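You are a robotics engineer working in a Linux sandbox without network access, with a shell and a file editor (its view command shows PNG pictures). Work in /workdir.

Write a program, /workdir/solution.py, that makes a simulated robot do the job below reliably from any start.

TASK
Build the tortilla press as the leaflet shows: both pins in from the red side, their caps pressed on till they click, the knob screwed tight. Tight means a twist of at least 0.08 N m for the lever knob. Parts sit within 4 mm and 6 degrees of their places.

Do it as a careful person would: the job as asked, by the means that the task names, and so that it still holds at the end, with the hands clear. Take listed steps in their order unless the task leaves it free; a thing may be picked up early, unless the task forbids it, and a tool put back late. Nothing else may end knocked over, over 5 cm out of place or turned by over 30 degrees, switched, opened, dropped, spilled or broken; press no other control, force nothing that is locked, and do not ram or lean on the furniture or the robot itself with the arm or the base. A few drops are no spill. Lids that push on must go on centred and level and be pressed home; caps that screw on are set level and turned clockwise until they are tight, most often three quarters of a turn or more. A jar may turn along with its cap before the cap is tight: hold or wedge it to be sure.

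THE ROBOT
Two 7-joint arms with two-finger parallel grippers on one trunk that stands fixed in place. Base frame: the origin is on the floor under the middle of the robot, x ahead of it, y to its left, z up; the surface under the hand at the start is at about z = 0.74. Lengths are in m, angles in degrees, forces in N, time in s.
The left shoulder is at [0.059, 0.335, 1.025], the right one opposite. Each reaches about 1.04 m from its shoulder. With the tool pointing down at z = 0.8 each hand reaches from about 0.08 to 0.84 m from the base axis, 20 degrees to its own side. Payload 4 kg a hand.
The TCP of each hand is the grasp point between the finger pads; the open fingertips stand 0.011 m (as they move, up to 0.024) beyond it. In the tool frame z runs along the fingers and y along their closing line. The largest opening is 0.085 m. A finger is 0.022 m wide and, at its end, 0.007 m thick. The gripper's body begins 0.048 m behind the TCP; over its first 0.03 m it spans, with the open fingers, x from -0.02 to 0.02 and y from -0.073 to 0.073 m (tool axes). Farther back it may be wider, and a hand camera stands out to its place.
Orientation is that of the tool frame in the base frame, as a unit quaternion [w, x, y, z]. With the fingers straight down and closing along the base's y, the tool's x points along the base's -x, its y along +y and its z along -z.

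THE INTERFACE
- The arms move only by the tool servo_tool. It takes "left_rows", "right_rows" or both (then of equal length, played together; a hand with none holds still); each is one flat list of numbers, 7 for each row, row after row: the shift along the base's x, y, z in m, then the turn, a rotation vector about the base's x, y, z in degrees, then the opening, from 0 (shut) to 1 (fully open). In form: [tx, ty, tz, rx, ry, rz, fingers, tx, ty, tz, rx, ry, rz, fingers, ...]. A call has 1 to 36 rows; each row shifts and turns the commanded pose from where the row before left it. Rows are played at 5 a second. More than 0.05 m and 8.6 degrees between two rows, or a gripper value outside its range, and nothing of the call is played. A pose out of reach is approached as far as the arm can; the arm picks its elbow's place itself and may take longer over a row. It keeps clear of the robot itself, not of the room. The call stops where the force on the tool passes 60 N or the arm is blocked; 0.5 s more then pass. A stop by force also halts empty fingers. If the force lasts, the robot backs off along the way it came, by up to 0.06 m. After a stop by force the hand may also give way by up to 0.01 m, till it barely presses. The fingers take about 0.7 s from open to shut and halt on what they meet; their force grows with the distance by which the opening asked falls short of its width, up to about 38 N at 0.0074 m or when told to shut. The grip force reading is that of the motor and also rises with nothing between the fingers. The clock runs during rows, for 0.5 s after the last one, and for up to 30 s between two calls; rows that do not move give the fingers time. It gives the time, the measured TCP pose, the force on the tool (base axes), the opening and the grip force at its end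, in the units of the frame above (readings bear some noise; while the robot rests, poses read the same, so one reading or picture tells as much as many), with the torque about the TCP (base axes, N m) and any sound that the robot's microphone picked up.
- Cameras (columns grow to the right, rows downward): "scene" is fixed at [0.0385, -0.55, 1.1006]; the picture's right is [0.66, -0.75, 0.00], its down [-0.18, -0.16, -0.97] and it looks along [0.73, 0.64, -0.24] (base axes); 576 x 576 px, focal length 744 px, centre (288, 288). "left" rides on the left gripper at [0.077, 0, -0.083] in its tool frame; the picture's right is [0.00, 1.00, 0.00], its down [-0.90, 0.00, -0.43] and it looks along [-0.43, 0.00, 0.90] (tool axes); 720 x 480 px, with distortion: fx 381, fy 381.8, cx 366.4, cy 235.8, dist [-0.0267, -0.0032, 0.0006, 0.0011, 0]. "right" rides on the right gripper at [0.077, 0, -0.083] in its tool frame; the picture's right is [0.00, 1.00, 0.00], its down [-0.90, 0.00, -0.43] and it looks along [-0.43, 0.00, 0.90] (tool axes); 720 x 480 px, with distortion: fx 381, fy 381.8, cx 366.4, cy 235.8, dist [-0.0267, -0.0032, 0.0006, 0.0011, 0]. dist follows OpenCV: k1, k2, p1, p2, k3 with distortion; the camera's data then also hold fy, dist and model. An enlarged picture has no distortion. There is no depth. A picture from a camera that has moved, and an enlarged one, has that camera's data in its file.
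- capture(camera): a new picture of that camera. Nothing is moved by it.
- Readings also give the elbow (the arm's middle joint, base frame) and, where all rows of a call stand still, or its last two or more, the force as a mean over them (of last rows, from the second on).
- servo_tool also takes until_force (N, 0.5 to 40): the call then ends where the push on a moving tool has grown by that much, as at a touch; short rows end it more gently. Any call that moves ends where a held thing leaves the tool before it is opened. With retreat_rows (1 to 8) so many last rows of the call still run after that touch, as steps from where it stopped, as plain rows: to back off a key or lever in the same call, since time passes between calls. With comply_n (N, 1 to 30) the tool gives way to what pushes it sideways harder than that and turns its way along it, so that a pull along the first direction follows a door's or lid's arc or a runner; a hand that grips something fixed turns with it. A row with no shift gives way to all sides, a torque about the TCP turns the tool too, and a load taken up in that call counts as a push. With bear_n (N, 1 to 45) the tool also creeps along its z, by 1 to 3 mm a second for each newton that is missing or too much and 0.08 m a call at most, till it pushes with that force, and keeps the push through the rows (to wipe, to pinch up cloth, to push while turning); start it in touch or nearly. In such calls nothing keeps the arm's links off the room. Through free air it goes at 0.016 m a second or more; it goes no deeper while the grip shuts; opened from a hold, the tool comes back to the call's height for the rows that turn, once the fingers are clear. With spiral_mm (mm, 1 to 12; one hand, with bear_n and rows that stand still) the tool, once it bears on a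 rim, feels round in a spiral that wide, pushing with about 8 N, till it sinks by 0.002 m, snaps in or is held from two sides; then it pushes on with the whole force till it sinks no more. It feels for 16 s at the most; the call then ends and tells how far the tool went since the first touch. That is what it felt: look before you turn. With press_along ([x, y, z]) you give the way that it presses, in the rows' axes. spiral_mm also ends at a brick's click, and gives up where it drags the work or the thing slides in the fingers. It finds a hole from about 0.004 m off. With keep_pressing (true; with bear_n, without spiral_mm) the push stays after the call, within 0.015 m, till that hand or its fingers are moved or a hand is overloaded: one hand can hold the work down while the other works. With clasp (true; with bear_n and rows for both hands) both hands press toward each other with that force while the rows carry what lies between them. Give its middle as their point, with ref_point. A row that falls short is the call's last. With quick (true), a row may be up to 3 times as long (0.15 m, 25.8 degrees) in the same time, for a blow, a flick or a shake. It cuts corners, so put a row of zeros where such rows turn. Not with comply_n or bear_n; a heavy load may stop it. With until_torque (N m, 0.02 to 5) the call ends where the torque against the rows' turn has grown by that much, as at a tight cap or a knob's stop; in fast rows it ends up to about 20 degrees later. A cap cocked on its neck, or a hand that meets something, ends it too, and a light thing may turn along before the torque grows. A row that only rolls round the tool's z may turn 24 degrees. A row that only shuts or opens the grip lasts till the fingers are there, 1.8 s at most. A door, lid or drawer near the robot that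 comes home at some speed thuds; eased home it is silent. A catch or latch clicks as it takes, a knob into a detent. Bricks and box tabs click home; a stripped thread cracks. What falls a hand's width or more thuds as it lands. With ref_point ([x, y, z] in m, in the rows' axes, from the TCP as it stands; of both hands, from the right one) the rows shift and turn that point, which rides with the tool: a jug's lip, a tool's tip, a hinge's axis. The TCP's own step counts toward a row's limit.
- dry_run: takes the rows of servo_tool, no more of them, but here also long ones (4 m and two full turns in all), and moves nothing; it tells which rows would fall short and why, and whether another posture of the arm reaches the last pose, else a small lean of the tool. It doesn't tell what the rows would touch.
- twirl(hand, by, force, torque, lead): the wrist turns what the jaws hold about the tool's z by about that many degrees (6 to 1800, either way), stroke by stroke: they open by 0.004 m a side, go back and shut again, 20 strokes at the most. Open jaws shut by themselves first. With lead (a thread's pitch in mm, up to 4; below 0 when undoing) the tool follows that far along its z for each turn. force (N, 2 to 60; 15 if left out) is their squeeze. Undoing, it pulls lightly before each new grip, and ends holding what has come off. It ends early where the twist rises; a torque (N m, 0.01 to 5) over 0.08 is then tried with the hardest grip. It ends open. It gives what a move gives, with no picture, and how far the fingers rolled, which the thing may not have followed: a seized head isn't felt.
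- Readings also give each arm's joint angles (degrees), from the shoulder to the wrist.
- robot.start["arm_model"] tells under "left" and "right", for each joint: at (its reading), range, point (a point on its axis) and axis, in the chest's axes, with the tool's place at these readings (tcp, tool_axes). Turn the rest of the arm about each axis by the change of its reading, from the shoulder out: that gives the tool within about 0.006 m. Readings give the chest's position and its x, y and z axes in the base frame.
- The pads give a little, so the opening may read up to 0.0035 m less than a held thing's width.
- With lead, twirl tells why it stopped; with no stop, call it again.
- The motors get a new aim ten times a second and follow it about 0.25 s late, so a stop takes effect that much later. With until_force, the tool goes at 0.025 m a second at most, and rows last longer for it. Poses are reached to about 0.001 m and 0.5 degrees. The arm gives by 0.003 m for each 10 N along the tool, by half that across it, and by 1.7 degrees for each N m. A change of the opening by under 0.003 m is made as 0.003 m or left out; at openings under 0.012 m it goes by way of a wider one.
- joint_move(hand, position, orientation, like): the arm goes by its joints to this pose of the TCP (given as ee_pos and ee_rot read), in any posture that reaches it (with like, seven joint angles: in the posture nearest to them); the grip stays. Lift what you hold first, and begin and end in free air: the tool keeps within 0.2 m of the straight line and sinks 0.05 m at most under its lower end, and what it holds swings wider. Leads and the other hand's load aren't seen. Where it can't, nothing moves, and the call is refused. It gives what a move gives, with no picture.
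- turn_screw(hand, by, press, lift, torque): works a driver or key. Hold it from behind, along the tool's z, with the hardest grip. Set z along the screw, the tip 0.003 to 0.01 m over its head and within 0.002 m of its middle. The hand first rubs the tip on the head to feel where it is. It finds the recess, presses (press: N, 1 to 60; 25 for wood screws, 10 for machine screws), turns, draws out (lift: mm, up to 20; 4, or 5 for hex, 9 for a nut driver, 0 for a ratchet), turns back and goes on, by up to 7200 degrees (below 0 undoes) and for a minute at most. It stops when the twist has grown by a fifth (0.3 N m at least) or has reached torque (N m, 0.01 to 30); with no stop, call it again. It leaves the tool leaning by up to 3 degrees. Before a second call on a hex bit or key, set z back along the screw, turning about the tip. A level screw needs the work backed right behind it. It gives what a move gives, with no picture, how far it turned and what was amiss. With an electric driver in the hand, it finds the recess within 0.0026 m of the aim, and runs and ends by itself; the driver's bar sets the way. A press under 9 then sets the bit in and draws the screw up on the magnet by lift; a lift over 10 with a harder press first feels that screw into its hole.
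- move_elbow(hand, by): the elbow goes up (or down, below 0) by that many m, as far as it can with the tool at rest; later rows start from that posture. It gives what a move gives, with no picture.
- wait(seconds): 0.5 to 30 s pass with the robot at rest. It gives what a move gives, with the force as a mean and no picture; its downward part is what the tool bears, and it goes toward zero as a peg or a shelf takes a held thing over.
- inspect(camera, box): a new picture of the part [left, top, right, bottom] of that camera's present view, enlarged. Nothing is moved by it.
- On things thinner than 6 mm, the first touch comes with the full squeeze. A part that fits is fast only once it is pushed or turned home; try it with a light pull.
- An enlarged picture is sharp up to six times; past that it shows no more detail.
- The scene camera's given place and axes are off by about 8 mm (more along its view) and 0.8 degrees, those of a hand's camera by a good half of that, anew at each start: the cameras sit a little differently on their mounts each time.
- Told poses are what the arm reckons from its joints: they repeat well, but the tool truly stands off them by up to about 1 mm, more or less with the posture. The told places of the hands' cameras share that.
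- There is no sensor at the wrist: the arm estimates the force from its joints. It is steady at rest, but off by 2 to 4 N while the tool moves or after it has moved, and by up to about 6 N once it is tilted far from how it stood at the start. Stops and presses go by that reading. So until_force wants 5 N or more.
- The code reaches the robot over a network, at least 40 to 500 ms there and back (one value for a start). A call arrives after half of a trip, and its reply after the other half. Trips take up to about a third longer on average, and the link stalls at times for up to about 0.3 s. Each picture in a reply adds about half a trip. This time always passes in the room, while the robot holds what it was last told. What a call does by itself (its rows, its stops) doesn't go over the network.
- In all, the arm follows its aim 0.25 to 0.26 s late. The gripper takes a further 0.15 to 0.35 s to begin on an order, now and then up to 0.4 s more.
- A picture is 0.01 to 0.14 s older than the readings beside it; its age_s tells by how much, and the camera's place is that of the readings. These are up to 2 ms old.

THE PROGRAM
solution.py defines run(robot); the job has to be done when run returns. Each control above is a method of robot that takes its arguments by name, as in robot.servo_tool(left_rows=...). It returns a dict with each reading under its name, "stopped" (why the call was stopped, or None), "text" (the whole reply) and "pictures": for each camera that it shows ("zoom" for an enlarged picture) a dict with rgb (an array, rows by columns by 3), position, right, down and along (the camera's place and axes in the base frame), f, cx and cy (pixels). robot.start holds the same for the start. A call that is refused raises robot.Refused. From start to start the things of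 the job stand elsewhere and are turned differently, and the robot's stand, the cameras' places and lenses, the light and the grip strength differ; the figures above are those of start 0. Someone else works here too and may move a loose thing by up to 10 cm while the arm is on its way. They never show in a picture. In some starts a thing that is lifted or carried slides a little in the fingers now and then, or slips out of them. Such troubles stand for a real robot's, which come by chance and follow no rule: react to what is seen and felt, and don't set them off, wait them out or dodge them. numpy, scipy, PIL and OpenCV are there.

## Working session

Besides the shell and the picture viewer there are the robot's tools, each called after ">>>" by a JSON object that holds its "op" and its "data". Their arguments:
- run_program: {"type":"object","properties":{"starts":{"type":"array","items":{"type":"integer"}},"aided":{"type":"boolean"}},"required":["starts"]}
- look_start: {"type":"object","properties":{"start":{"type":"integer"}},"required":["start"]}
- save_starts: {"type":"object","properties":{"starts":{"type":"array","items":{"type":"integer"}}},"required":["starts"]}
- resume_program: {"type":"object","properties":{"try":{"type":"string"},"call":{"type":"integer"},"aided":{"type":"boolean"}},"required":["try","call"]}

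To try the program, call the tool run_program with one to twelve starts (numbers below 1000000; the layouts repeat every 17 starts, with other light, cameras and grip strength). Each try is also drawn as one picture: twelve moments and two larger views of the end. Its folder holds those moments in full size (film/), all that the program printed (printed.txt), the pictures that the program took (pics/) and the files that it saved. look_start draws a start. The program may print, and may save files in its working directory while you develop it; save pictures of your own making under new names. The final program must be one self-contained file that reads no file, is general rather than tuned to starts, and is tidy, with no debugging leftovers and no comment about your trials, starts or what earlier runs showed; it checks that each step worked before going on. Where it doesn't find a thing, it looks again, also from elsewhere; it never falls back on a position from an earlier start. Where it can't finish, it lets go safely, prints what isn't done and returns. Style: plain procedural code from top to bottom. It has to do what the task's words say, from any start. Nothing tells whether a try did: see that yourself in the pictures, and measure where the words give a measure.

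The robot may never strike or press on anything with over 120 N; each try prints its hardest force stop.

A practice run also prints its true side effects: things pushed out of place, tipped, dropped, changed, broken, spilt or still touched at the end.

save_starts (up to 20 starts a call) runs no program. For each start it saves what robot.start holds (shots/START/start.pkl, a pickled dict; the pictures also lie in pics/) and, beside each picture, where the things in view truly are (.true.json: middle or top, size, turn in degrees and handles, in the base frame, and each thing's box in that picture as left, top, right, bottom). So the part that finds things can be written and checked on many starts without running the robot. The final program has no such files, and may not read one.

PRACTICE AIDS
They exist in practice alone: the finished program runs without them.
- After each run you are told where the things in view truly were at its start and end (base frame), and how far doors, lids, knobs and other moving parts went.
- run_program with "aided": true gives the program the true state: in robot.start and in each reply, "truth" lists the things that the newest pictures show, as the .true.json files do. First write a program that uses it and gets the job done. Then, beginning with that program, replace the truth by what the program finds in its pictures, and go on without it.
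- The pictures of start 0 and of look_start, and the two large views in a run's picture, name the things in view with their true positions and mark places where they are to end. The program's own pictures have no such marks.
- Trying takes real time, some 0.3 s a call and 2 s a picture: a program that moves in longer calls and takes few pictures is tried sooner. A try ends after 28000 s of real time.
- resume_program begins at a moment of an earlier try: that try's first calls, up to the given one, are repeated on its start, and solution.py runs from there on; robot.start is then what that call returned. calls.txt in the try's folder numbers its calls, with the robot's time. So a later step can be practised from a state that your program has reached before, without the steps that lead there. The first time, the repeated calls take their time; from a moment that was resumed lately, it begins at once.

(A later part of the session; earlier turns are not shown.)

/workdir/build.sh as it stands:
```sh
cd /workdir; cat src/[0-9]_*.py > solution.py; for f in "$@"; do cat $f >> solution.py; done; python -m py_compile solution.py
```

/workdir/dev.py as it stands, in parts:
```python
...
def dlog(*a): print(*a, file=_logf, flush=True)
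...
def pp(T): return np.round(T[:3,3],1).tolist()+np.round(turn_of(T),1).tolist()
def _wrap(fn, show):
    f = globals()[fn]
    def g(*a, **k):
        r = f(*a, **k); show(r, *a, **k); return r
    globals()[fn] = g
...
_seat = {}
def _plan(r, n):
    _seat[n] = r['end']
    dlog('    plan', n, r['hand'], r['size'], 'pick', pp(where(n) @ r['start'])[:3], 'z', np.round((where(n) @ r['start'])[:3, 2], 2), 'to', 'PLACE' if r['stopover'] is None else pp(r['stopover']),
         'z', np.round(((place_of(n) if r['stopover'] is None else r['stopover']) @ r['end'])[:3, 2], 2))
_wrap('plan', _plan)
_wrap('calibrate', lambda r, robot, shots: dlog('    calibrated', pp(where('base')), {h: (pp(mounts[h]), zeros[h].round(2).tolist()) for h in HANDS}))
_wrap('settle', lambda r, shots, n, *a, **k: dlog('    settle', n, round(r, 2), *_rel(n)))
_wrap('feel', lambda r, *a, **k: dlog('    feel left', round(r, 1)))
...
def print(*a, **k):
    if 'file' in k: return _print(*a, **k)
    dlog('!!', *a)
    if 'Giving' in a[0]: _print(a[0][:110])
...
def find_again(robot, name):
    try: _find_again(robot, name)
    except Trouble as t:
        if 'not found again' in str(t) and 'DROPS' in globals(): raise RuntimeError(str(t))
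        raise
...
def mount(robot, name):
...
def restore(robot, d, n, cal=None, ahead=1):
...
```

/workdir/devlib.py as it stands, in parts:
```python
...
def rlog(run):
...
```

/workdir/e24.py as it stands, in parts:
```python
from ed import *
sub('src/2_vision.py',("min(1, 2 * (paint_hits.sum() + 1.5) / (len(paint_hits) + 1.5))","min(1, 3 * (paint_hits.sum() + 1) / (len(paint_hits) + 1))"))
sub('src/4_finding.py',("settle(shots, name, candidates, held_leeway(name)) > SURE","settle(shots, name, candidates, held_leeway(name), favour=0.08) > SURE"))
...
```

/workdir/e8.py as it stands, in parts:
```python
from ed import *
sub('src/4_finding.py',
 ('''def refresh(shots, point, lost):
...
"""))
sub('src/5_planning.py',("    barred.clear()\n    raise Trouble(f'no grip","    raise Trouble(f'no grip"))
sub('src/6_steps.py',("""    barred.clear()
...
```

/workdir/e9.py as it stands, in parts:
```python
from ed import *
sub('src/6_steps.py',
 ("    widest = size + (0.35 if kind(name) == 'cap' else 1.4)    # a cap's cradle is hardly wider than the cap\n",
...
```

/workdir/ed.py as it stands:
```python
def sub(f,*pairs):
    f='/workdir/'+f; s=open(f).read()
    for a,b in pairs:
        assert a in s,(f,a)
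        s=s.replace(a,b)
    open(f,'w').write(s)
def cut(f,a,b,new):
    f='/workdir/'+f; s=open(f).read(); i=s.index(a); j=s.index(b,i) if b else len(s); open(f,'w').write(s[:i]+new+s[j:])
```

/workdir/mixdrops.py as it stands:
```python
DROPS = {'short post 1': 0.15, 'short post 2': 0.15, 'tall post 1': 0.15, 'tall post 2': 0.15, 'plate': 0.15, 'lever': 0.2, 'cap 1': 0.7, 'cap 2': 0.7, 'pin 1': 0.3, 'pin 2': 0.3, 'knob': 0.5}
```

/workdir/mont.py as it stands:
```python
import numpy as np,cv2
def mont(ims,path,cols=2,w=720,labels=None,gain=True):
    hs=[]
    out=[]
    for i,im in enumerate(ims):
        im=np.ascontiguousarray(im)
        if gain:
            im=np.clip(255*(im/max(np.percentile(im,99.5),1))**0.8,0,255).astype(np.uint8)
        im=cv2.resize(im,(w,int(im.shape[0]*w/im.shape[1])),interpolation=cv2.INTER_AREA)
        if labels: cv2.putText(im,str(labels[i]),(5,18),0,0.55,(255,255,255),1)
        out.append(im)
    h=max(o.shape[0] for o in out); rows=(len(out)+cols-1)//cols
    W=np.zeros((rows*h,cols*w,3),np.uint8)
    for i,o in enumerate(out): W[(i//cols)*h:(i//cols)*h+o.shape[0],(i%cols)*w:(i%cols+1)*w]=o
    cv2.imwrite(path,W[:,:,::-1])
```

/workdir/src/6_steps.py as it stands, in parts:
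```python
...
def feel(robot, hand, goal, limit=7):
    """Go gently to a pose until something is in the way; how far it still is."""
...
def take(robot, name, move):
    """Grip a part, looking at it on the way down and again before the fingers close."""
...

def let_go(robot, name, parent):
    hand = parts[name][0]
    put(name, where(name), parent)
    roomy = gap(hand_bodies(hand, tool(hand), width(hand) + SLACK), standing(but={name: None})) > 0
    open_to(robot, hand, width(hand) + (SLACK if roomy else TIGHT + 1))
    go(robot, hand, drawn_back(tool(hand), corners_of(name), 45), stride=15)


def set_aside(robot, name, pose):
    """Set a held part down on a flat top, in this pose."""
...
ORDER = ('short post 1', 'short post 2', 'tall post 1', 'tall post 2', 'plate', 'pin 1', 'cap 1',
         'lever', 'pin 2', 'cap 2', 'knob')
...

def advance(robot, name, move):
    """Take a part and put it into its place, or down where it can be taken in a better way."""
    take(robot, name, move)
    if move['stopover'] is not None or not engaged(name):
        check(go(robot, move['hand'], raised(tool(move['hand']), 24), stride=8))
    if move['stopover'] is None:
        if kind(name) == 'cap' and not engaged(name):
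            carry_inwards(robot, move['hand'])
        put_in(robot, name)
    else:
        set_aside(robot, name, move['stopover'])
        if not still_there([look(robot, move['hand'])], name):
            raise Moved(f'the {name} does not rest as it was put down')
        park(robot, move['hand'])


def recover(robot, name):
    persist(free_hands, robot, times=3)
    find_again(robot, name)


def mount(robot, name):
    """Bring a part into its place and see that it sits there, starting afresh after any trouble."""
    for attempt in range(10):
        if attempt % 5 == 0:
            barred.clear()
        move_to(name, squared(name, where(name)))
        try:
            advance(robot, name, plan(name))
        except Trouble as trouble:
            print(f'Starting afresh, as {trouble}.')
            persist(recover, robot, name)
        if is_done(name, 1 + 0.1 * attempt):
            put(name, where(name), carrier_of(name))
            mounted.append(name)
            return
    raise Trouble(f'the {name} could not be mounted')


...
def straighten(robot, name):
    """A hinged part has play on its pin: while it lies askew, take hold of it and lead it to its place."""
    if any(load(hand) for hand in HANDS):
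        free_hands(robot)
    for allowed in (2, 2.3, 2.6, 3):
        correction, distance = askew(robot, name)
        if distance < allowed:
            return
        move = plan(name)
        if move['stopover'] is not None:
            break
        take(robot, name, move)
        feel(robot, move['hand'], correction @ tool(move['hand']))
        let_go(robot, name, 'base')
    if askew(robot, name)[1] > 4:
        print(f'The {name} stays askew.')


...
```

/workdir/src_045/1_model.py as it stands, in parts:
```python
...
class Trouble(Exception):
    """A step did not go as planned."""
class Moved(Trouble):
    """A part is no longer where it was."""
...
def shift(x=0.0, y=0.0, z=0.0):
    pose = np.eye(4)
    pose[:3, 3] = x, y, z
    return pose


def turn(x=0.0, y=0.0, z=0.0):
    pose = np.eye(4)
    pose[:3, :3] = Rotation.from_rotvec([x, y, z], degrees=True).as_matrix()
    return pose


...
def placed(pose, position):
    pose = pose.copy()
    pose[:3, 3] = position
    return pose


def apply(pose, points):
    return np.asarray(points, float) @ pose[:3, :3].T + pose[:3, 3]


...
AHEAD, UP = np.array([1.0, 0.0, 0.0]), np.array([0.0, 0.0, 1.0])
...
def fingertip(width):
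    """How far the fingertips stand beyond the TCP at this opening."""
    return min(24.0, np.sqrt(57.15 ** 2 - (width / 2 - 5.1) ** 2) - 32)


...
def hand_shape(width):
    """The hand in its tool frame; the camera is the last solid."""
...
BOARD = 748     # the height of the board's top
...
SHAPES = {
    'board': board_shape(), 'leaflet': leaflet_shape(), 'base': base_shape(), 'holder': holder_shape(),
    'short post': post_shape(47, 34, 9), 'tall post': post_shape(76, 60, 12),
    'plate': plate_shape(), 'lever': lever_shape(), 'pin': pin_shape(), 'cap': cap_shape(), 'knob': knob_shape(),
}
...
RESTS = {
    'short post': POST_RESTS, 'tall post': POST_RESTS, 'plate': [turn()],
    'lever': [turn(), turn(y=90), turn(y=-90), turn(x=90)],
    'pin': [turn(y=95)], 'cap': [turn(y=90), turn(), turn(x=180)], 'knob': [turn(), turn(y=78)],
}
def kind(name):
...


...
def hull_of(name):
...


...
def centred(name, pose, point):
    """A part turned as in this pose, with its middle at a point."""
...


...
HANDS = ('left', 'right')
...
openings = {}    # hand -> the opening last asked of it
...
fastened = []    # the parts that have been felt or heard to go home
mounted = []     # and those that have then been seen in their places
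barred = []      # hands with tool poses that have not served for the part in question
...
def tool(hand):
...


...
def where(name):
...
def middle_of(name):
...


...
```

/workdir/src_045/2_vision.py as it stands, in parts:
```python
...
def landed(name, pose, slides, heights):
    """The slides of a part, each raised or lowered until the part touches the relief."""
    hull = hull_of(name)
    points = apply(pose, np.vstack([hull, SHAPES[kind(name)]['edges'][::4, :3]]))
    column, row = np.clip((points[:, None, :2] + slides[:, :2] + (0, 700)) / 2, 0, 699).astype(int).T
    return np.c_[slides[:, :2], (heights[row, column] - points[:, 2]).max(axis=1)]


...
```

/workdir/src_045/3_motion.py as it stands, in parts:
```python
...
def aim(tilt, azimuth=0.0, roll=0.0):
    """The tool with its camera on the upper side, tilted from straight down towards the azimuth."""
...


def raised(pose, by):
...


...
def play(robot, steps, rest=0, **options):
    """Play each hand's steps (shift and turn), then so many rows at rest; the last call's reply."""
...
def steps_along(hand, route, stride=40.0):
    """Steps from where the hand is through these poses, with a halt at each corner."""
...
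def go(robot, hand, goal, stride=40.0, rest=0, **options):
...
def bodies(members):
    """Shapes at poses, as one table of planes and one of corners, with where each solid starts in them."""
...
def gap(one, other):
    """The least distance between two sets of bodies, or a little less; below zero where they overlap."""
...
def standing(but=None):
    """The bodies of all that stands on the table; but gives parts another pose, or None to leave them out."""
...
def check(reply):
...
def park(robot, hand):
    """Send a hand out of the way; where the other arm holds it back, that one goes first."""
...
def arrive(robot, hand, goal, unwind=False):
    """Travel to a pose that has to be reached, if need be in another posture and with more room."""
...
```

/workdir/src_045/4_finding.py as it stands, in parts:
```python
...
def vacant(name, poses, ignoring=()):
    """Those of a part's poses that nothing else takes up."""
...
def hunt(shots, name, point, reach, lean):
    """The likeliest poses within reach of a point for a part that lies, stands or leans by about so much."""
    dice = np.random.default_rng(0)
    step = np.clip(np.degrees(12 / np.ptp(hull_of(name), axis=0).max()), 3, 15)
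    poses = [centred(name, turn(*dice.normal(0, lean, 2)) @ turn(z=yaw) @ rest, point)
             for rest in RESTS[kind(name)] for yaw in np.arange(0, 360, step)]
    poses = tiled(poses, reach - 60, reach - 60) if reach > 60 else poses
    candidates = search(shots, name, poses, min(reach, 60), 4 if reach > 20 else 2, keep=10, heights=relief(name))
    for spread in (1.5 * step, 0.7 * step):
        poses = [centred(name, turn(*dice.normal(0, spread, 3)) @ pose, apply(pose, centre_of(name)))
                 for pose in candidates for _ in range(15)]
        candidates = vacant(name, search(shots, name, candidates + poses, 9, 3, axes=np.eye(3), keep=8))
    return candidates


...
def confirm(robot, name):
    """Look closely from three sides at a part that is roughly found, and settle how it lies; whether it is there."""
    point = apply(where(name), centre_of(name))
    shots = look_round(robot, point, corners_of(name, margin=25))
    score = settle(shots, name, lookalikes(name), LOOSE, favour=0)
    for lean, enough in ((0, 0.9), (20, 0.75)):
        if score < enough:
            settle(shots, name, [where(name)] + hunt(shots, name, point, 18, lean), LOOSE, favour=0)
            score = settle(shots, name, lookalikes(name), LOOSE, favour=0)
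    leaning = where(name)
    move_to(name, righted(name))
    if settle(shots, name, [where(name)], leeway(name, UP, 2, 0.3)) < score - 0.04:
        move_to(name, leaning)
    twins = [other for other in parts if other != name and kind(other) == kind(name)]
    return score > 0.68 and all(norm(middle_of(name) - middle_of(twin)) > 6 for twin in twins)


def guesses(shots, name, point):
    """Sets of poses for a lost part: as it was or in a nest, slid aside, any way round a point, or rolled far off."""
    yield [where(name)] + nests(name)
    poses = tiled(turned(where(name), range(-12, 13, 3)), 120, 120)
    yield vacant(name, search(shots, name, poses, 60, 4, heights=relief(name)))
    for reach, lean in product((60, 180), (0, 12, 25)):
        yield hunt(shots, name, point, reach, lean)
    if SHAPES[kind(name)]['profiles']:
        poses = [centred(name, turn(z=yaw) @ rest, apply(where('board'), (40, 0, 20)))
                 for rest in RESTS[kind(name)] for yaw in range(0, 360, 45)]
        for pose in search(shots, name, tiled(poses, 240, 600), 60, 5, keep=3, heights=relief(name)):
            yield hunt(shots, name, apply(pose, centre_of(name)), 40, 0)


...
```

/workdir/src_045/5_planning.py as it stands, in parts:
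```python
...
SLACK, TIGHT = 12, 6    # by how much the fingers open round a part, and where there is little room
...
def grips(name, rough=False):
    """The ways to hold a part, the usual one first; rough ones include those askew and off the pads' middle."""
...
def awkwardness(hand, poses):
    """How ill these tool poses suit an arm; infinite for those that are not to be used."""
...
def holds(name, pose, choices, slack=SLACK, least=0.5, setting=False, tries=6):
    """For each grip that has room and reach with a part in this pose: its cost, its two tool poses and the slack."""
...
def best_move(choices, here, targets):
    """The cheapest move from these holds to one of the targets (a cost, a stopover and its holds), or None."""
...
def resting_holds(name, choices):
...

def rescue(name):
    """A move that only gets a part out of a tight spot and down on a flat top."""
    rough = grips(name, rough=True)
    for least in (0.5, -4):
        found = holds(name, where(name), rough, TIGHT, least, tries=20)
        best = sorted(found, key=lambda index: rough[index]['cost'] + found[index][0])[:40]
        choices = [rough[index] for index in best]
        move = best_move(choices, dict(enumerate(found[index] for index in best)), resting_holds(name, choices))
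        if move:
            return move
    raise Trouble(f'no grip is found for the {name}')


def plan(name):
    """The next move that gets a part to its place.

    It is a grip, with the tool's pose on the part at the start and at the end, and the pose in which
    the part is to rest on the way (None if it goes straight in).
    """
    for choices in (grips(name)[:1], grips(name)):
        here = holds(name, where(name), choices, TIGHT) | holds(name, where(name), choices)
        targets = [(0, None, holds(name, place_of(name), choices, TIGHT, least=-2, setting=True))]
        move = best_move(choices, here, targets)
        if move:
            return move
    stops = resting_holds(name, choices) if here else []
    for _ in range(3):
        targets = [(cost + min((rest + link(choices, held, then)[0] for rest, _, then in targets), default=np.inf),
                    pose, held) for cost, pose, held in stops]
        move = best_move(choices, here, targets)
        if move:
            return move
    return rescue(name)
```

View /workdir/runs/045_start76/film.png

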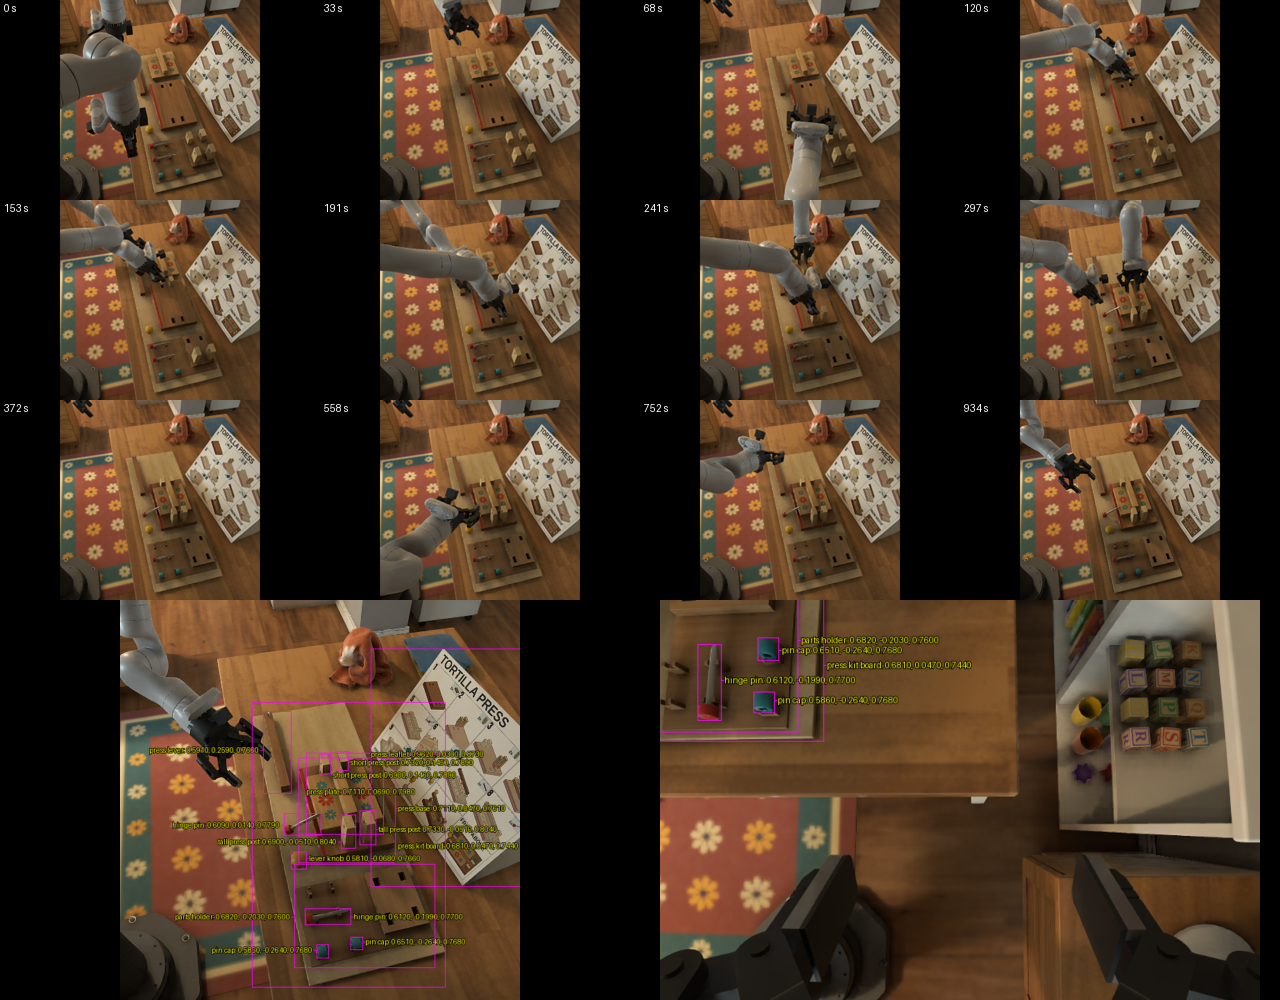

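```bash
cd /workdir && cat t_56.py; cat > e10.py <<'EOF'
from ed import *
sub('src/4_finding.py',
 ("""    poses = [centred(name, turn(*dice.normal(0, lean, 2)) @ turn(z=yaw) @ rest, point)
             for rest in RESTS[kind(name)] for yaw in np.arange(0, 360, step)]
""","""    # Close by, each side of the part is tried raised; further off, one side by chance.
    sides = [turn(x=lean), turn(y=lean), turn(x=-lean), turn(y=-lean)][:4 if lean else 1]
    poses = [centred(name, turn(z=yaw) @ side @ rest, point) for rest in RESTS[kind(name)]
             for yaw in np.arange(0, 360, step) for side in (sides if reach <= 60 else dice.choice(sides, 1))]
"""),
 ("    for reach, lean in product((60, 180), (0, 12, 25)):\n","    for reach, lean in ((60, 0), (60, 14), (60, 28), (180, 0), (60, 42), (180, 14), (180, 28)):\n"),
 ("((0, 0.9), (20, 0.75))","((0, 0.9), (14, 0.75), (28, 0.7))"))
sub('src/2_vision.py',
 ("""    points = apply(pose, np.vstack([hull, SHAPES[kind(name)]['edges'][::4, :3]]))
""","""    points = apply(pose, np.vstack([hull, SHAPES[kind(name)]['edges'][::4, :3]]))
"""))
EOF
python e10.py; python t_56.py 045_start76 'pin 1' 174 178 185
```

```text
from devlib import *
run_,name=sys.argv[1],sys.argv[2]; ns=list(map(int,sys.argv[3:]))
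L=rlog(run_); by={e[6]:i for i,e in enumerate(L)}
state(L[by[ns[-1]]]); shots=[shot_of(L[by[n]]) for n in ns]
for c in ('base','holder'): track(shots,c)
put(name,where(name)); last=where(name); point=np.r_[middle_of(name)[:2],768]
for k,poses in enumerate(guesses(shots,name,point)):
    sc=settle(shots,name,poses,LOOSE) if poses else 0
    print(k,len(poses),round(sc,2),pp(where(name)),round(time.process_time()))
    if sc>.5 and k>7: break
    put(name,last)
else: sys.exit()
point=apply(where(name),centre_of(name)); near, far = HANDS if point[1] >= 0 else HANDS[::-1]
for hand, tilt, azimuth in ((near, 30, 0), (near, 60, 70), (far, 66, 50), (near, 66, 0), (near, 48, 30),(near, 60, -40)):
    pose = facing(hand, point, tilt, -SIDES[hand] * azimuth, 300); print(hand,tilt,azimuth,round(stretch(hand,pose)),wrist(pose).round(),round(gap(hand_bodies(hand, pose, 85), standing())))
move_to(name,righted(name)); move_to(name,squared(name,where(name))); mounted[:]=ORDER[:ORDER.index(name)]
m=plan(name); T=where(name)@m['start']; print(m['hand'],m['size'],pp(T),T[:3,2].round(2),stretch(m['hand'],T),wrist(T),m['stopover'] is None or pp(m['stopover']))
0 3 0.03 [584.1, 49.7, 817.5, 1.3, 88.2, -1.2] 4
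1 4 0.49 [639.2, -24.7, 783.6, 4.5, 89.8, -4.3] 6
2 8 0.61 [628.2, 119.5, 781.3, 62.2, 80.4, -79.2] 8
3 4 0.64 [628.9, 134.0, 780.2, 70.6, 57.2, -65.7] 12
4 6 0.71 [582.8, 12.9, 763.1, 5.7, 59.1, 8.6] 17
5 0 0 [585.0, 47.6, 817.6, 0.2, 89.9, -0.0] 23
6 5 0.67 [583.3, 13.2, 762.1, 4.9, 58.2, 6.3] 28
7 0 0 [585.0, 47.6, 817.6, 0.2, 89.9, -0.0] 34
8 5 0.51 [583.6, 13.8, 764.8, 8.6, 46.1, 21.8] 41
left 30 0 493 [ 366.   14. 1242.] 176
left 60 70 408 [ 457.  424. 1061.] 81
right 66 50 250 [ 309. -339. 1012.] 100
left 66 0 332 [ 143.   14. 1014.] 114
left 48 30 290 [ 286.  199. 1145.] 150
left 60 -40 638 [ 272. -266. 1061.] 120
right 20 [553.3, 13.9, 802.5, -175.5, -0.5, -39.8] [ 0.43  0.   -0.9 ] 503.7002635804499 [ 419.57203865   13.07168615 1082.16647492] True
```

```bash
cd /workdir && sed -n 330,349p runs/045_start78/dev.txt | cut -c1-120; cat rs.py; cat > e11.py <<'EOF'
from ed import *
cut('src/5_planning.py','def rescue(name):','def plan(name):','''def rescue(name):
    """A move that only gets a part out of a tight spot and down on a flat top, or None.

    A grip that has to squeeze in between things gets a single chance.
    """
    rough = grips(name, rough=True)
    for least in (0.5,) if barred else (0.5, -4):
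        found = holds(name, where(name), rough, TIGHT, least, tries=20)
        best = sorted(found, key=lambda index: rough[index]['cost'] + found[index][0])[:40]
        choices = [rough[index] for index in best]
        move = best_move(choices, dict(enumerate(found[index] for index in best)), resting_holds(name, choices))
        if move:
            return move
    return None


def way_to_drag(name):
    """How shut fingers can draw a part to where it is easier to grip: the hand, its pose on the top, and the slide."""
    points = apply(where(name), hull_of(name))
    top = points[points[:, 2] > points[:, 2].max() - 1].mean(axis=0)
    others, options = standing(but={name: None}), []
    for length, angle in product((12, 22), range(0, 360, 30)):
        slide = shift(*apply(turn(z=angle), length * AHEAD))
        if not vacant(name, [slide @ where(name)]):
            continue
        then = holds(name, slide @ where(name), grips(name), TIGHT, least=-4).values()
        toil = min((hold[0] for hold in then), default=40)
        for hand, tilt, azimuth in product(HANDS, (0, 25), range(-90, 91, 30)):
            pose = placed(aim(tilt, azimuth), top) @ shift(z=-fingertip(0))
            if gap(bodies([(end, hand_shape(0)) for end in (pose, slide @ pose)]), others) > 1:
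                options.append((toil + awkwardness(hand, pose[None])[0], hand, pose, slide))
    cost, *way = min(options, key=lambda option: option[0], default=(np.inf,))
    if cost == np.inf:
        raise Trouble(f'no grip is found for the {name}')
    return way


''')
sub('src/5_planning.py',("The next move that gets a part to its place.\n","The next move that gets a part to its place, or None.\n"))
sub('src/6_steps.py',
 ("def let_go(robot, name, parent):",'''def drag(robot, name):
    """Draw a part that no grip reaches out of its corner, with shut fingers pressed on its top."""
    hand, pose, slide = way_to_drag(name)
    barred.clear()
    openings[hand] = 0
    arrive(robot, hand, raised(pose, 30), unwind=True)
    feel(robot, hand, raised(pose, -5))
    go(robot, hand, slide @ tool(hand), stride=3, rest=1, bear_n=7)
    go(robot, hand, raised(tool(hand), 40), stride=8)


def let_go(robot, name, parent):'''),
 ('''def advance(robot, name, move):
    """Take a part and put it into its place, or down where it can be taken in a better way."""
''','''def advance(robot, name):
    """Take a part and put it into its place, or down where it can be taken in a better way."""
    move = plan(name)
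    if not move:
        drag(robot, name)
        raise Moved(f'the {name} had to be drawn out of a corner')
'''),
 ("advance(robot, name, plan(name))","advance(robot, name)"),
 ("""    for attempt in range(10):
        if attempt % 5 == 0:
            barred.clear()
""","""    barred.clear()
    for attempt in range(12):
"""),
 ("        if move['stopover'] is not None:\n            break","        if not move or move['stopover'] is not None:\n            break"))
sub('dev.py',("def _plan(r, n):\n","def _plan(r, n):\n    if not r: return dlog('    plan', n, 'NONE')\n"),
 ("_wrap('plan', _plan)\n","_wrap('plan', _plan)\n_wrap('way_to_drag', lambda r, n: dlog('    drag', n, r[0], pp(r[1]), pp(r[2])))\n"))
EOF
python e11.py; sh build.sh
```

```text
  [215] inspect right
  [216] 486s r [605.2, -88.1, 1000.2] F[0.0, -0.5, -2.9] w85.3
  [217] 493s r [633.8, -243.1, 999.7] F[-0.8, -0.5, -1.4] w85.3 q[-54, 64, -75, 88, 3, 43, 76]
  [218] 495s r [633.4, -243.6, 878.1] F[-1.6, -1.0, -1.8] w85.3
  [219] inspect right
  [220] 498s r [633.0, -243.8, 1000.4] F[0.7, -2.3, -3.4] w85.3
  [221] 502s r [420.3, -500.0, 1000.1] F[0.2, 1.7, -3.4] w85.3 q[-53, 1, -13, 123, -32, 36, 63]
  [222] 503s r [420.3, -500.0, 1000.1] F[0.4, 1.7, -3.4] w85.3
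  [223] 505s l [419.5, 500.0, 999.2] F[-0.6, 0.9, -1.3] w85.3
  [224] 509s l [575.7, 49.8, 1000.0] F[-0.3, 0.9, -0.8] w85.3 q[-20, 34, -43, 124, 38, -29, 1]
  [225] 512s l [576.4, 51.5, 859.7] F[-1.0, -0.4, 0.0] w85.3
  [226] inspect left
    settle tall post 1 0.96 at [720.8, -87.6, 757.5, -126.9, -0.9, 127.4]
    settle tall post 1 0.95 at [720.8, -87.7, 757.6, 127.2, 0.4, -127.3]
    confirm tall post 1 True at [720.8, -87.7, 757.6, 127.2, 0.4, -127.3] zaxis [-1. -0.  0.]
    is_done tall post 1 False
!! Starting afresh, as no grip is found for the tall post 1.
  [227] 515s l [576.3, 51.5, 890.1] F[-0.8, 1.0, -3.4] w85.3
  [228] 516s r [419.8, -500.0, 1030.9] F[1.2, 0.5, -3.7] w85.3
  [229] 518s l [576.4, 52.1, 1000.0] F[-0.9, -0.1, -0.9] w85.3
RESUME = 1
def relay(robot, name, test):
    choices = grips(name); here = holds(name, where(name), choices)
    opts = [(c + link(choices, here, h)[0], p, h) for c, p in stopovers(name) if test(p) for h in [holds(name, p, choices)]]
    c, p, there = min(opts, key=lambda o: o[0]); index = link(choices, here, there)[1]
    dlog('   relay', round(c, 1), choices[index]['hand'], choices[index]['size'], pp(p))
    advance(robot, name, {**choices[index], 'start': here[index][1], 'slack': here[index][3], 'end': there[index][1], 'stopover': p})
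def resumed(robot):
    restore(robot, '029_start50', 253, '031_start50'); k = 7
    mounted[:] = ORDER[:k]; fastened[:] = ORDER[:k]
    try: relay(robot, 'lever', lambda p: abs(p[2, 1]) > .9)
    except Moved as m:
        print(str(m)); recover(robot, 'lever'); relay(robot, 'lever', lambda p: abs(p[2, 1]) > .9)
    relay(robot, 'lever', lambda p: abs(p[2, 0]) > .9)
    recover(robot, 'lever')
    mount(robot, ORDER[k])
```

```bash
cd /workdir && sed -n 225,234p runs/045_start78/calls.txt; cat > rs.py <<'EOF'
RESUME = 1
def resumed(robot):
    restore(robot, '045_start78', 226); k = 2
    mounted[:] = ORDER[:k]; fastened[:] = ORDER[:k]
    mount(robot, ORDER[k])
EOF
sh build.sh dev.py rs.py
```

```text
225 503.1 s servo_tool
226 504.6 s servo_tool
227 509.2 s joint_move
228 511.5 s servo_tool
229 511.8 s inspect
230 515.3 s servo_tool
231 516.5 s servo_tool
232 518.3 s servo_tool
233 522.9 s joint_move
234 524.5 s servo_tool
```

>>> {"op": "resume_program", "data": {"try": "045_start78", "call": 229}}

```text
start 78: the program ran to its end; ended at 743 s after 97 calls; force stops 0; side effects: none; picture: runs/046_start78/film.png
truly, at the start (base frame, m): press base middle [0.713, 0.054, 0.761], turned -91.0 degrees; short press post middle [0.781, -0.147, 0.785], turned -91.0 degrees; short press post middle [0.726, -0.146, 0.785], turned -91.0 degrees; tall press post middle [0.78, -0.227, 0.8], turned -91.0 degrees; tall press post middle [0.725, -0.226, 0.8], turned -91.0 degrees; press plate middle [0.73, 0.31, 0.772], turned -91.0 degrees; press lever middle [0.595, 0.267, 0.766], turned -91.0 degrees; hinge pin middle [0.612, -0.136, 0.77], turned -91.0 degrees; hinge pin middle [0.611, -0.191, 0.77], turned -91.0 degrees; pin cap middle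 [0.649, -0.256, 0.768], turned -91.0 degrees; pin cap middle [0.584, -0.256, 0.768], turned -91.0 degrees; lever knob middle [0.582, -0.06, 0.766], turned -91.0 degrees; parts holder middle [0.681, -0.196, 0.76], turned -91.0 degrees; press kit board middle [0.683, 0.054, 0.744], turned -91.0 degrees
truly, at the end (base frame, m): press base middle [0.713, 0.054, 0.761], turned -91.0 degrees; short press post middle [0.735, 0.152, 0.789], turned 90.0 degrees; short press post middle [0.693, 0.152, 0.789], turned -90.0 degrees; tall press post middle [0.733, -0.044, 0.804], turned 90.0 degrees; tall press post middle [0.725, -0.227, 0.8], turned -91.0 degrees; press plate middle [0.73, 0.31, 0.772], turned -91.0 degrees; press lever middle [0.595, 0.267, 0.766], turned -91.0 degrees; hinge pin middle [0.608, -0.136, 0.77], turned -91.0 degrees; hinge pin middle [0.611, -0.191, 0.77], turned -91.0 degrees; pin cap middle [0.649, -0.257, 0.768], turned -91.0 degrees; pin cap middle [0.584, -0.256, 0.768], turned -91.0 degrees; lever knob middle [0.582, -0.06, 0.766], turned -91.0 degrees; press kit board middle [0.683, 0.054, 0.744], turned -91.0 degrees; parts holder middle [0.68, -0.196, 0.76], turned -91.0 degrees; press leaflet middle [0.958, 0.021, 0.873], turned -91.0 degrees
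```

```bash
cd /workdir && grep -v "settle\|capture\|inspect" runs/046_start78/dev.txt | cut -c1-170 | sed -n 1,16p; grep "confirm\|plan\|!!" runs/046_start78/dev.txt | cut -c1-170
```

```text
  [227] wait 
== mount tall post 1 after call 227
    plan tall post 1 NONE
    drag tall post 1 right [677.7, -96.7, 788.4, -142.5, -82.3, -31.6] [-0.0, -22.0, 0.0, 0.0, 0.0, 0.0]
  [228] 521s r [420.0, -500.1, 999.9] F[-0.8, 1.5, -1.5] w0.0
  [229] 524s r [677.7, -96.2, 999.5] F[-1.3, -1.3, -0.8] w0.0 q[-1, 41, -27, 65, 1, 59, 42]
  [230] 526s r [677.6, -97.3, 818.2] F[-0.4, -1.1, -0.3] w0.0
  [231] 529s r [678.0, -97.1, 794.5] F[-1.0, -1.6, 0.5] w0.0 stopped in row 7 (right hand): the force on the tool changed by as much as was asked; the commanded pose now 
  [232] 530s r [678.3, -96.8, 794.5] F[-1.6, -0.8, -0.7] w0.0 stopped in row 3 (right hand): the force on the tool changed by as much as was asked; the commanded pose now
    feel left 11.0
  [233] 533s r [680.3, -104.1, 795.3] F[-1.7, 8.3, 12.0] w0.0
  [234] 535s r [680.1, -115.1, 824.9] F[-1.2, -1.7, -1.7] w0.0
!! Starting afresh, as the tall post 1 had to be drawn out of a corner.
  [235] 536s l [575.6, 51.6, 889.8] F[-0.9, 0.9, -2.5] w85.3
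  [236] 538s r [680.3, -114.9, 853.2] F[-1.9, -1.4, 0.0] w0.0
  [237] 540s l [576.1, 51.7, 999.4] F[0.3, 0.2, -1.9] w85.3
    plan tall post 1 NONE
!! Starting afresh, as the tall post 1 had to be drawn out of a corner.
    confirm tall post 1 True at [721.8, -96.4, 760.1, 109.8, 17.5, -112.9] zaxis [-0.91 -0.41  0.05]
    plan tall post 1 right 32 pick [659.9, -121.4, 785.6] z [ 0.23 -0.01 -0.97] to [688.5, 84.4, 783.1, 69.3, 69.3, -69.3] z [ 0.    0.26 -0.97]
    plan tall post 1 right 32 pick [688.3, 10.7, 804.4] z [ 0.    0.5  -0.86] to PLACE z [ 0.87 -0.01 -0.5 ]
```

```bash
cd /workdir && grep -n "confirm\|plan\|!!\|drag\|settle tall" runs/046_start78/dev.txt | cut -c1-170 | head -24; n=$(grep -n "drag tall" runs/046_start78/dev.txt | sed -n 2p | cut -d: -f1); sed -n "$n,+10p" runs/046_start78/dev.txt | cut -c1-200; python - <<'EOF'
from devlib import *
L=rlog('046_start78')
for e in L:
    if e[6]==233: print(e[1]); print(e[2]['text'])
EOF
```

```text
3:    plan tall post 1 NONE
4:    drag tall post 1 right [677.7, -96.7, 788.4, -142.5, -82.3, -31.6] [-0.0, -22.0, 0.0, 0.0, 0.0, 0.0]
13:!! Starting afresh, as the tall post 1 had to be drawn out of a corner.
38:    settle tall post 1 0.25 at [721.0, -86.6, 756.9, 126.1, -1.4, -125.8]
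39:    settle tall post 1 0.48 at [723.2, -100.4, 760.0, 115.1, 15.8, -116.0]
41:    settle tall post 1 0.84 at [721.6, -96.2, 760.5, 110.0, 17.6, -112.7]
59:    settle tall post 1 0.92 at [721.8, -96.4, 760.1, 109.8, 17.5, -112.9]
60:    settle tall post 1 0.61 at [721.4, -96.2, 761.4, 113.8, 24.3, -114.2]
61:    confirm tall post 1 True at [721.8, -96.4, 760.1, 109.8, 17.5, -112.9] zaxis [-0.91 -0.41  0.05]
63:    plan tall post 1 right 32 pick [659.9, -121.4, 785.6] z [ 0.23 -0.01 -0.97] to [688.5, 84.4, 783.1, 69.3, 69.3, -69.3] z [ 0.    0.26 -0.97]
68:    settle tall post 1 0.9 at [722.6, -96.2, 760.5, 109.9, 17.3, -113.0]
73:    settle tall post 1 0.91 at [722.6, -95.9, 759.7, 110.0, 17.3, -112.9]
78:    settle tall post 1 0.88 inhand [2.6, 0.6, 0.0, 0.3, -0.3, -0.0]
87:    settle tall post 1 0.88 at [688.8, 84.2, 784.7, 69.7, 69.2, -69.4]
92:    plan tall post 1 right 32 pick [688.3, 10.7, 804.4] z [ 0.    0.5  -0.86] to PLACE z [ 0.87 -0.01 -0.5 ]
97:    settle tall post 1 0.84 at [689.1, 84.0, 784.7, 69.5, 69.3, -69.2]
102:    settle tall post 1 0.89 at [688.9, 84.0, 784.0, 69.5, 69.2, -69.3]
121:    settle tall post 1 0.94 inhand [1.7, 0.7, -2.9, -0.1, 0.3, -0.5]
128:    settle tall post 1 0.94 inhand [1.5, 1.1, -3.0, 0.1, 0.3, -0.7]
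138:    settle tall post 1 0.98 off [-0.1, -0.1, 0.0, -0.0, 0.1, 0.1]
{'bear_n': 7, 'right_rows': [0.0, -0.0027499999999999946, 1.4210854715202004e-17, 1.7991024701640233e-16, 2.831163086260125e-17, -6.125127699282208e-16, 0.0, 0.0, -0.0027499999999999946, 1.4210854715202004e-17, 1.7991024701640233e-16, 2.831163086260125e-17, -6.125127699282208e-16, 0.0, 0.0, -0.0027499999999999946, 1.4210854715202004e-17, 1.7991024701640233e-16, 2.831163086260125e-17, -6.125127699282208e-16, 0.0, 0.0, -0.0027499999999999946, 1.4210854715202004e-17, 1.7991024701640233e-16, 2.831163086260125e-17, -6.125127699282208e-16, 0.0, 0.0, -0.0027499999999999946, 1.4210854715202004e-17, 1.7991024701640233e-16, 2.831163086260125e-17, -6.125127699282208e-16, 0.0, 0.0, -0.0027499999999999946, 1.4210854715202004e-17, 1.7991024701640233e-16, 2.831163086260125e-17, -6.125127699282208e-16, 0.0, 0.0, -0.0027499999999999946, 1.4210854715202004e-17, 1.7991024701640233e-16, 2.831163086260125e-17, -6.125127699282208e-16, 0.0, 0.0, -0.0027499999999999946, 1.4210854715202004e-17, 1.7991024701640233e-16, 2.831163086260125e-17, -6.125127699282208e-16, 0.0, 0.0, 0.0, 0.0, 0.0, 0.0, 0.0, 0.0]}
clock: 532.9
left_ee_pos: [0.5758, 0.0514, 0.86]
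left_ee_rot: [0.232, 0.759, -0.354, 0.495]
left_contact_force: [1.1, 0.4, -1.3]
left_ft_torque: [-0.35, -0.19, -0.55]
left_grip_width: 0.0853
left_grip_force: 0.0
left_joint angles: [-10.5, 54.6, -28.5, 126.1, 33.4, -49.8, 19.0]
left_elbow: [0.395, 0.3981, 1.2708]
right_ee_pos: [0.6803, -0.1041, 0.7953]
right_ee_rot: [-0.114, 0.842, 0.49, 0.197]
right_contact_force: [-1.7, 8.3, 12.0]
right_ft_torque: [0.31, 0.28, 0.02]
right_grip_width: 0.0
right_grip_force: 28.1
right_joint angles: [-3.5, 55.4, -26.9, 79.9, 3.4, 30.4, 48.5]
right_elbow: [0.404, -0.3569, 1.266]
right joints allow a turn about the tool's z of: [270.0, -170.0]
chest position: [-0.0004, 0.0, 1.0249]
chest axes: [[1.0, 0.0, 0.0003], [0.0, 1.0, -0.0002], [-0.0003, 0.0002, 1.0]]sed: -e expression #1, char 1: unknown command: ','
```

```bash
cd /workdir && python - <<'EOF'
from ed import *
sub('src/6_steps.py',("""    go(robot, hand, slide @ tool(hand), stride=3, rest=1, bear_n=7)
    go(robot, hand, raised(tool(hand), 40), stride=8)
""","""    pressed = raised(tool(hand), -2.5)
    route = [pressed, slide @ pressed, raised(slide @ pressed, 10)]
    check(play(robot, {hand: steps_along(hand, route, stride=2.5)}))
"""))
EOF
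sh build.sh dev.py rs.py
```

```text
(no output)
```

>>> {"op": "resume_program", "data": {"try": "045_start78", "call": 229}}

```text
start 78: the program ran to its end; ended at 739 s after 95 calls; force stops 0; side effects: none; picture: runs/047_start78/film.png
truly, at the start (base frame, m): press base middle [0.713, 0.054, 0.761], turned -91.0 degrees; short press post middle [0.781, -0.147, 0.785], turned -91.0 degrees; short press post middle [0.726, -0.146, 0.785], turned -91.0 degrees; tall press post middle [0.78, -0.227, 0.8], turned -91.0 degrees; tall press post middle [0.725, -0.226, 0.8], turned -91.0 degrees; press plate middle [0.73, 0.31, 0.772], turned -91.0 degrees; press lever middle [0.595, 0.267, 0.766], turned -91.0 degrees; hinge pin middle [0.612, -0.136, 0.77], turned -91.0 degrees; hinge pin middle [0.611, -0.191, 0.77], turned -91.0 degrees; pin cap middle [0.649, -0.256, 0.768], turned -91.0 degrees; pin cap middle [0.584, -0.256, 0.768], turned -91.0 degrees; lever knob middle [0.582, -0.06, 0.766], turned -91.0 degrees; parts holder middle [0.681, -0.196, 0.76], turned -91.0 degrees; press kit board middle [0.683, 0.054, 0.744], turned -91.0 degrees
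truly, at the end (base frame, m): press base middle [0.713, 0.054, 0.761], turned -91.0 degrees; short press post middle [0.735, 0.152, 0.789], turned 90.0 degrees; short press post middle [0.693, 0.152, 0.789], turned -90.0 degrees; tall press post middle [0.733, -0.044, 0.804], turned 90.0 degrees; tall press post middle [0.725, -0.226, 0.8], turned -91.0 degrees; press plate middle [0.73, 0.31, 0.772], turned -91.0 degrees; press lever middle [0.595, 0.267, 0.766], turned -91.0 degrees; hinge pin middle [0.608, -0.135, 0.77], turned -92.0 degrees; hinge pin middle [0.611, -0.191, 0.77], turned -91.0 degrees; pin cap middle [0.649, -0.257, 0.768], turned -91.0 degrees; pin cap middle [0.584, -0.256, 0.768], turned -91.0 degrees; lever knob middle [0.582, -0.06, 0.766], turned -91.0 degrees; press kit board middle [0.683, 0.054, 0.744], turned -91.0 degrees; parts holder middle [0.68, -0.196, 0.76], turned -91.0 degrees; press leaflet middle [0.958, 0.021, 0.873], turned -91.0 degrees
```

```bash
cd /workdir && grep -v "settle\|capture\|inspect" runs/047_start78/dev.txt | cut -c1-150 | sed -n 3,14p; grep "confirm\|plan\|!!" runs/047_start78/dev.txt | cut -c1-170; python - <<'EOF'
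from devlib import *
L=rlog('047_start78')
ns=[e[6] for e in L if e[0]=='inspect']; print(ns)
EOF
```

```text
    plan tall post 1 NONE
    drag tall post 1 right [677.7, -96.7, 788.4, -142.5, -82.3, -31.6] [-0.0, -22.0, 0.0, 0.0, 0.0, 0.0]
  [228] 521s r [420.2, -500.2, 1000.0] F[-1.1, 1.0, -1.5] w0.0
  [229] 524s r [677.4, -96.1, 999.6] F[-0.6, -1.4, -0.8] w0.0 q[-1, 41, -28, 65, 2, 58, 42]
  [230] 527s r [678.4, -97.6, 818.9] F[-0.8, -0.8, -1.1] w0.0
  [231] 529s r [677.9, -97.7, 794.5] F[-0.7, -1.7, 1.7] w0.0 stopped in row 7 (right hand): the force on the tool changed by as much as was asked; the
  [232] 530s r [678.3, -97.4, 794.5] F[-0.9, -1.2, -0.7] w0.0 stopped in row 3 (right hand): the force on the tool changed by as much as was asked; th
    feel left 11.0
  [233] 535s r [678.2, -119.1, 802.4] F[-1.0, -1.5, -1.5] w0.0 q[-4, 54, -27, 80, 4, 32, 48]
!! Starting afresh, as the tall post 1 had to be drawn out of a corner.
  [234] 536s l [575.8, 51.5, 889.4] F[-0.8, 1.3, -2.1] w85.3
  [235] 537s r [678.4, -118.3, 832.0] F[-0.4, -1.1, -2.4] w0.0
    plan tall post 1 NONE
!! Starting afresh, as the tall post 1 had to be drawn out of a corner.
    confirm tall post 1 True at [719.8, -97.2, 760.2, 108.6, 18.7, -111.6] zaxis [-0.9  -0.44  0.05]
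    plan tall post 1 right 32 pick [658.7, -124.0, 785.8] z [ 0.23 -0.   -0.97] to [688.6, 84.5, 783.0, 69.3, 69.3, -69.3] z [ 0.    0.26 -0.97]
    plan tall post 1 right 32 pick [689.0, 10.6, 804.5] z [-0.    0.5  -0.87] to PLACE z [ 0.87 -0.01 -0.5 ]
[258, 262, 269, 311, 314, 319, 320]
```

```bash
cd /workdir && python - <<'EOF'
from ed import *
sub('src/5_planning.py',("options.append((toil + awkwardness(hand, pose[None])[0], hand, pose, slide))","options.append((toil + tilt / 10 + awkwardness(hand, pose[None])[0], hand, pose, slide))"))
EOF
cat > rs.py <<'EOF'
RESUME = 1
def to_wall(robot, name):
    choices = grips(name); here = holds(name, where(name), choices)
    point = apply(where('board'), (-112, 20, 0))
    pose = centred(name, turn(z=90) @ RESTS[kind(name)][0], point); pose = raised(pose, BOARD - apply(pose, hull_of(name))[:, 2].min())
    move = best_move(choices, here, [(0, pose, holds(name, pose, choices))])
    take(robot, name, move); go(robot, move['hand'], raised(tool(move['hand']), 24), stride=8); set_aside(robot, name, pose)
    find_again(robot, name)
    for h in HANDS: park(robot, h)
    # shove it against the wall with shut fingers
    openings['right'] = 0
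    T = placed(aim(0, 90), apply(where('base'), (-135, middle_of(name)[1] - where('base')[1, 3] - (12 if 'pin' in name else 0), -22))) @ shift(z=-fingertip(0))
    arrive(robot, 'right', raised(T, 40), True); go(robot, 'right', T, stride=8)
    go(robot, 'right', shift(135 - 80 - (20 if 'cap' in name else 15) - 7.5) @ T, stride=1.5, rest=5); go(robot, 'right', shift(-10) @ tool('right'), stride=2); go(robot, 'right', raised(tool('right'), 50), stride=8)
    find_again(robot, name)
_rescue = rescue
def rescue(name):
    r = _rescue(name); dlog('   rescue would', r and (r['hand'], r['size'], gap(bodies([(where(name) @ r['start'], hand_shape(r['size'] + r['slack']))]), standing())))
    if name not in _did: _did.append(name); return None
    return r
_did = []
def resumed(robot):
    restore(robot, '045_start76', 157); k = 5
    mounted[:] = ORDER[:k]; fastened[:] = ORDER[:k]
    for name in ORDER[k:k + 2]:
        to_wall(robot, name)
        if name not in _did:
            _did.append(name); drag(robot, name); recover(robot, name)
        mount(robot, name)
EOF
sh build.sh dev.py rs.py
```

```text
(no output)
```

>>> {"op": "resume_program", "data": {"try": "045_start76", "call": 157}}

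```text
start 76: the program ran to its end; ended at 1279 s after 409 calls; force stops 0; side effects: none; picture: runs/048_start76/film.png
truly, at the start (base frame, m): press base middle [0.711, 0.047, 0.761], turned -90.0 degrees; short press post middle [0.781, -0.153, 0.785], turned -90.0 degrees; short press post middle [0.726, -0.153, 0.785], turned -90.0 degrees; tall press post middle [0.782, -0.233, 0.8], turned -90.0 degrees; tall press post middle [0.727, -0.233, 0.8], turned -90.0 degrees; press plate middle [0.726, 0.304, 0.772], turned -90.0 degrees; press lever middle [0.591, 0.259, 0.766], turned -90.0 degrees; hinge pin middle [0.612, -0.144, 0.77], turned -90.0 degrees; hinge pin middle [0.612, -0.199, 0.77], turned -90.0 degrees; pin cap middle [0.651, -0.264, 0.768], turned -90.0 degrees; pin cap middle [0.586, -0.264, 0.768], turned -90.0 degrees; lever knob middle [0.581, -0.068, 0.766], turned -90.0 degrees; parts holder middle [0.682, -0.203, 0.76], turned -90.0 degrees; press kit board middle [0.681, 0.047, 0.744], turned -90.0 degrees
truly, at the end (base frame, m): press base middle [0.711, 0.047, 0.761], turned -90.0 degrees; short press post middle [0.732, 0.145, 0.789], turned -90.0 degrees; short press post middle [0.69, 0.145, 0.79], turned -90.0 degrees; tall press post middle [0.733, -0.051, 0.804], turned -89.0 degrees; tall press post middle [0.691, -0.051, 0.804], turned -90.0 degrees; press plate middle [0.71, 0.069, 0.798], turned -90.0 degrees; press lever middle [0.591, 0.259, 0.766], turned -90.0 degrees; hinge pin middle [0.711, 0.145, 0.808], turned -92.0 degrees; hinge pin middle [0.612, -0.199, 0.77], turned -90.0 degrees; pin cap middle [0.651, -0.264, 0.768], turned -90.0 degrees; pin cap middle [0.75, 0.145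, 0.807], turned 90.0 degrees; lever knob middle [0.581, -0.068, 0.766], turned -90.0 degrees; press kit board middle [0.681, 0.047, 0.744], turned -90.0 degrees; press leaflet middle [0.962, 0.03, 0.873], turned -80.0 degrees; orange t-shirt middle [0.907, 0.555, 0.773], its own corners (two of the hem, then the upper outer ends) [[0.941, 0.457, 0.743], [0.947, 0.545, 0.741], [0.981, 0.622, 0.744], [0.813, 0.519, 0.741]], the middle of its top edge [0.867, 0.648, 0.751], 23% lying open; parts holder middle [0.682, -0.203, 0.76], turned -90.0 degrees
```

```bash
cd /workdir && grep "confirm\|plan\|!!\|drag\|rescue\|Error" runs/048_start76/dev.txt | cut -c1-170
```

```text
    confirm pin 1 True at [601.2, 36.6, 756.7, -86.4, 44.5, 40.6] zaxis [ 0.01  1.   -0.08]
    confirm pin 1 True at [621.1, 38.6, 756.7, -86.0, 45.6, 39.4] zaxis [ 0.03  1.   -0.08]
    drag pin 1 left [621.1, 30.7, 791.3, 127.3, -127.3, -0.0] [-22.0, 0.0, 0.0, 0.0, 0.0, 0.0]
    confirm pin 1 True at [609.6, 38.8, 756.5, -86.6, 44.2, 40.8] zaxis [ 0.    1.   -0.08]
    plan pin 1 left 20 pick [604.8, 26.9, 780.0] z [ 0.21 -0.08 -0.98] to PLACE z [-0.  0. -1.]
    confirm cap 1 True at [601.9, 60.8, 756.4, -69.3, 69.2, 69.4] zaxis [-0.  1.  0.]
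    confirm cap 1 True at [623.4, 61.3, 757.3, -69.0, 69.5, 69.0] zaxis [0.01 1.   0.  ]
    drag cap 1 left [623.5, 68.5, 790.7, 127.3, -127.3, -0.0] [-12.0, 0.0, 0.0, 0.0, 0.0, 0.0]
    confirm cap 1 True at [619.0, 61.1, 756.8, -69.0, 69.4, 69.0] zaxis [0.01 1.   0.  ]
    plan cap 1 left 18 pick [615.1, 70.1, 777.5] z [ 0.05 -0.   -1.  ] to [582.9, 66.7, 758.0, 0.0, 90.0, 0.0] z [ 0.   -0.05 -1.  ]
!! Starting afresh, as the cap 1 does not rest as it was put down.
    confirm cap 1 True at [584.5, 74.1, 756.6, -18.9, 88.9, -18.8] zaxis [ 1.   -0.   -0.01]
    plan cap 1 right 20 pick [595.0, 74.1, 778.0] z [ 0.34 -0.   -0.94] to PLACE z [ 0.34  0.38 -0.86]
```

```bash
cd /workdir && sh build.sh && awk 'length>120{print FILENAME": "FNR}' solution.py; python -m pyflakes solution.py 2>&1 | head; cp -r src src_049
sh build.sh dev.py mixdrops.py
```

```text
python3.13: No module named pyflakes
```

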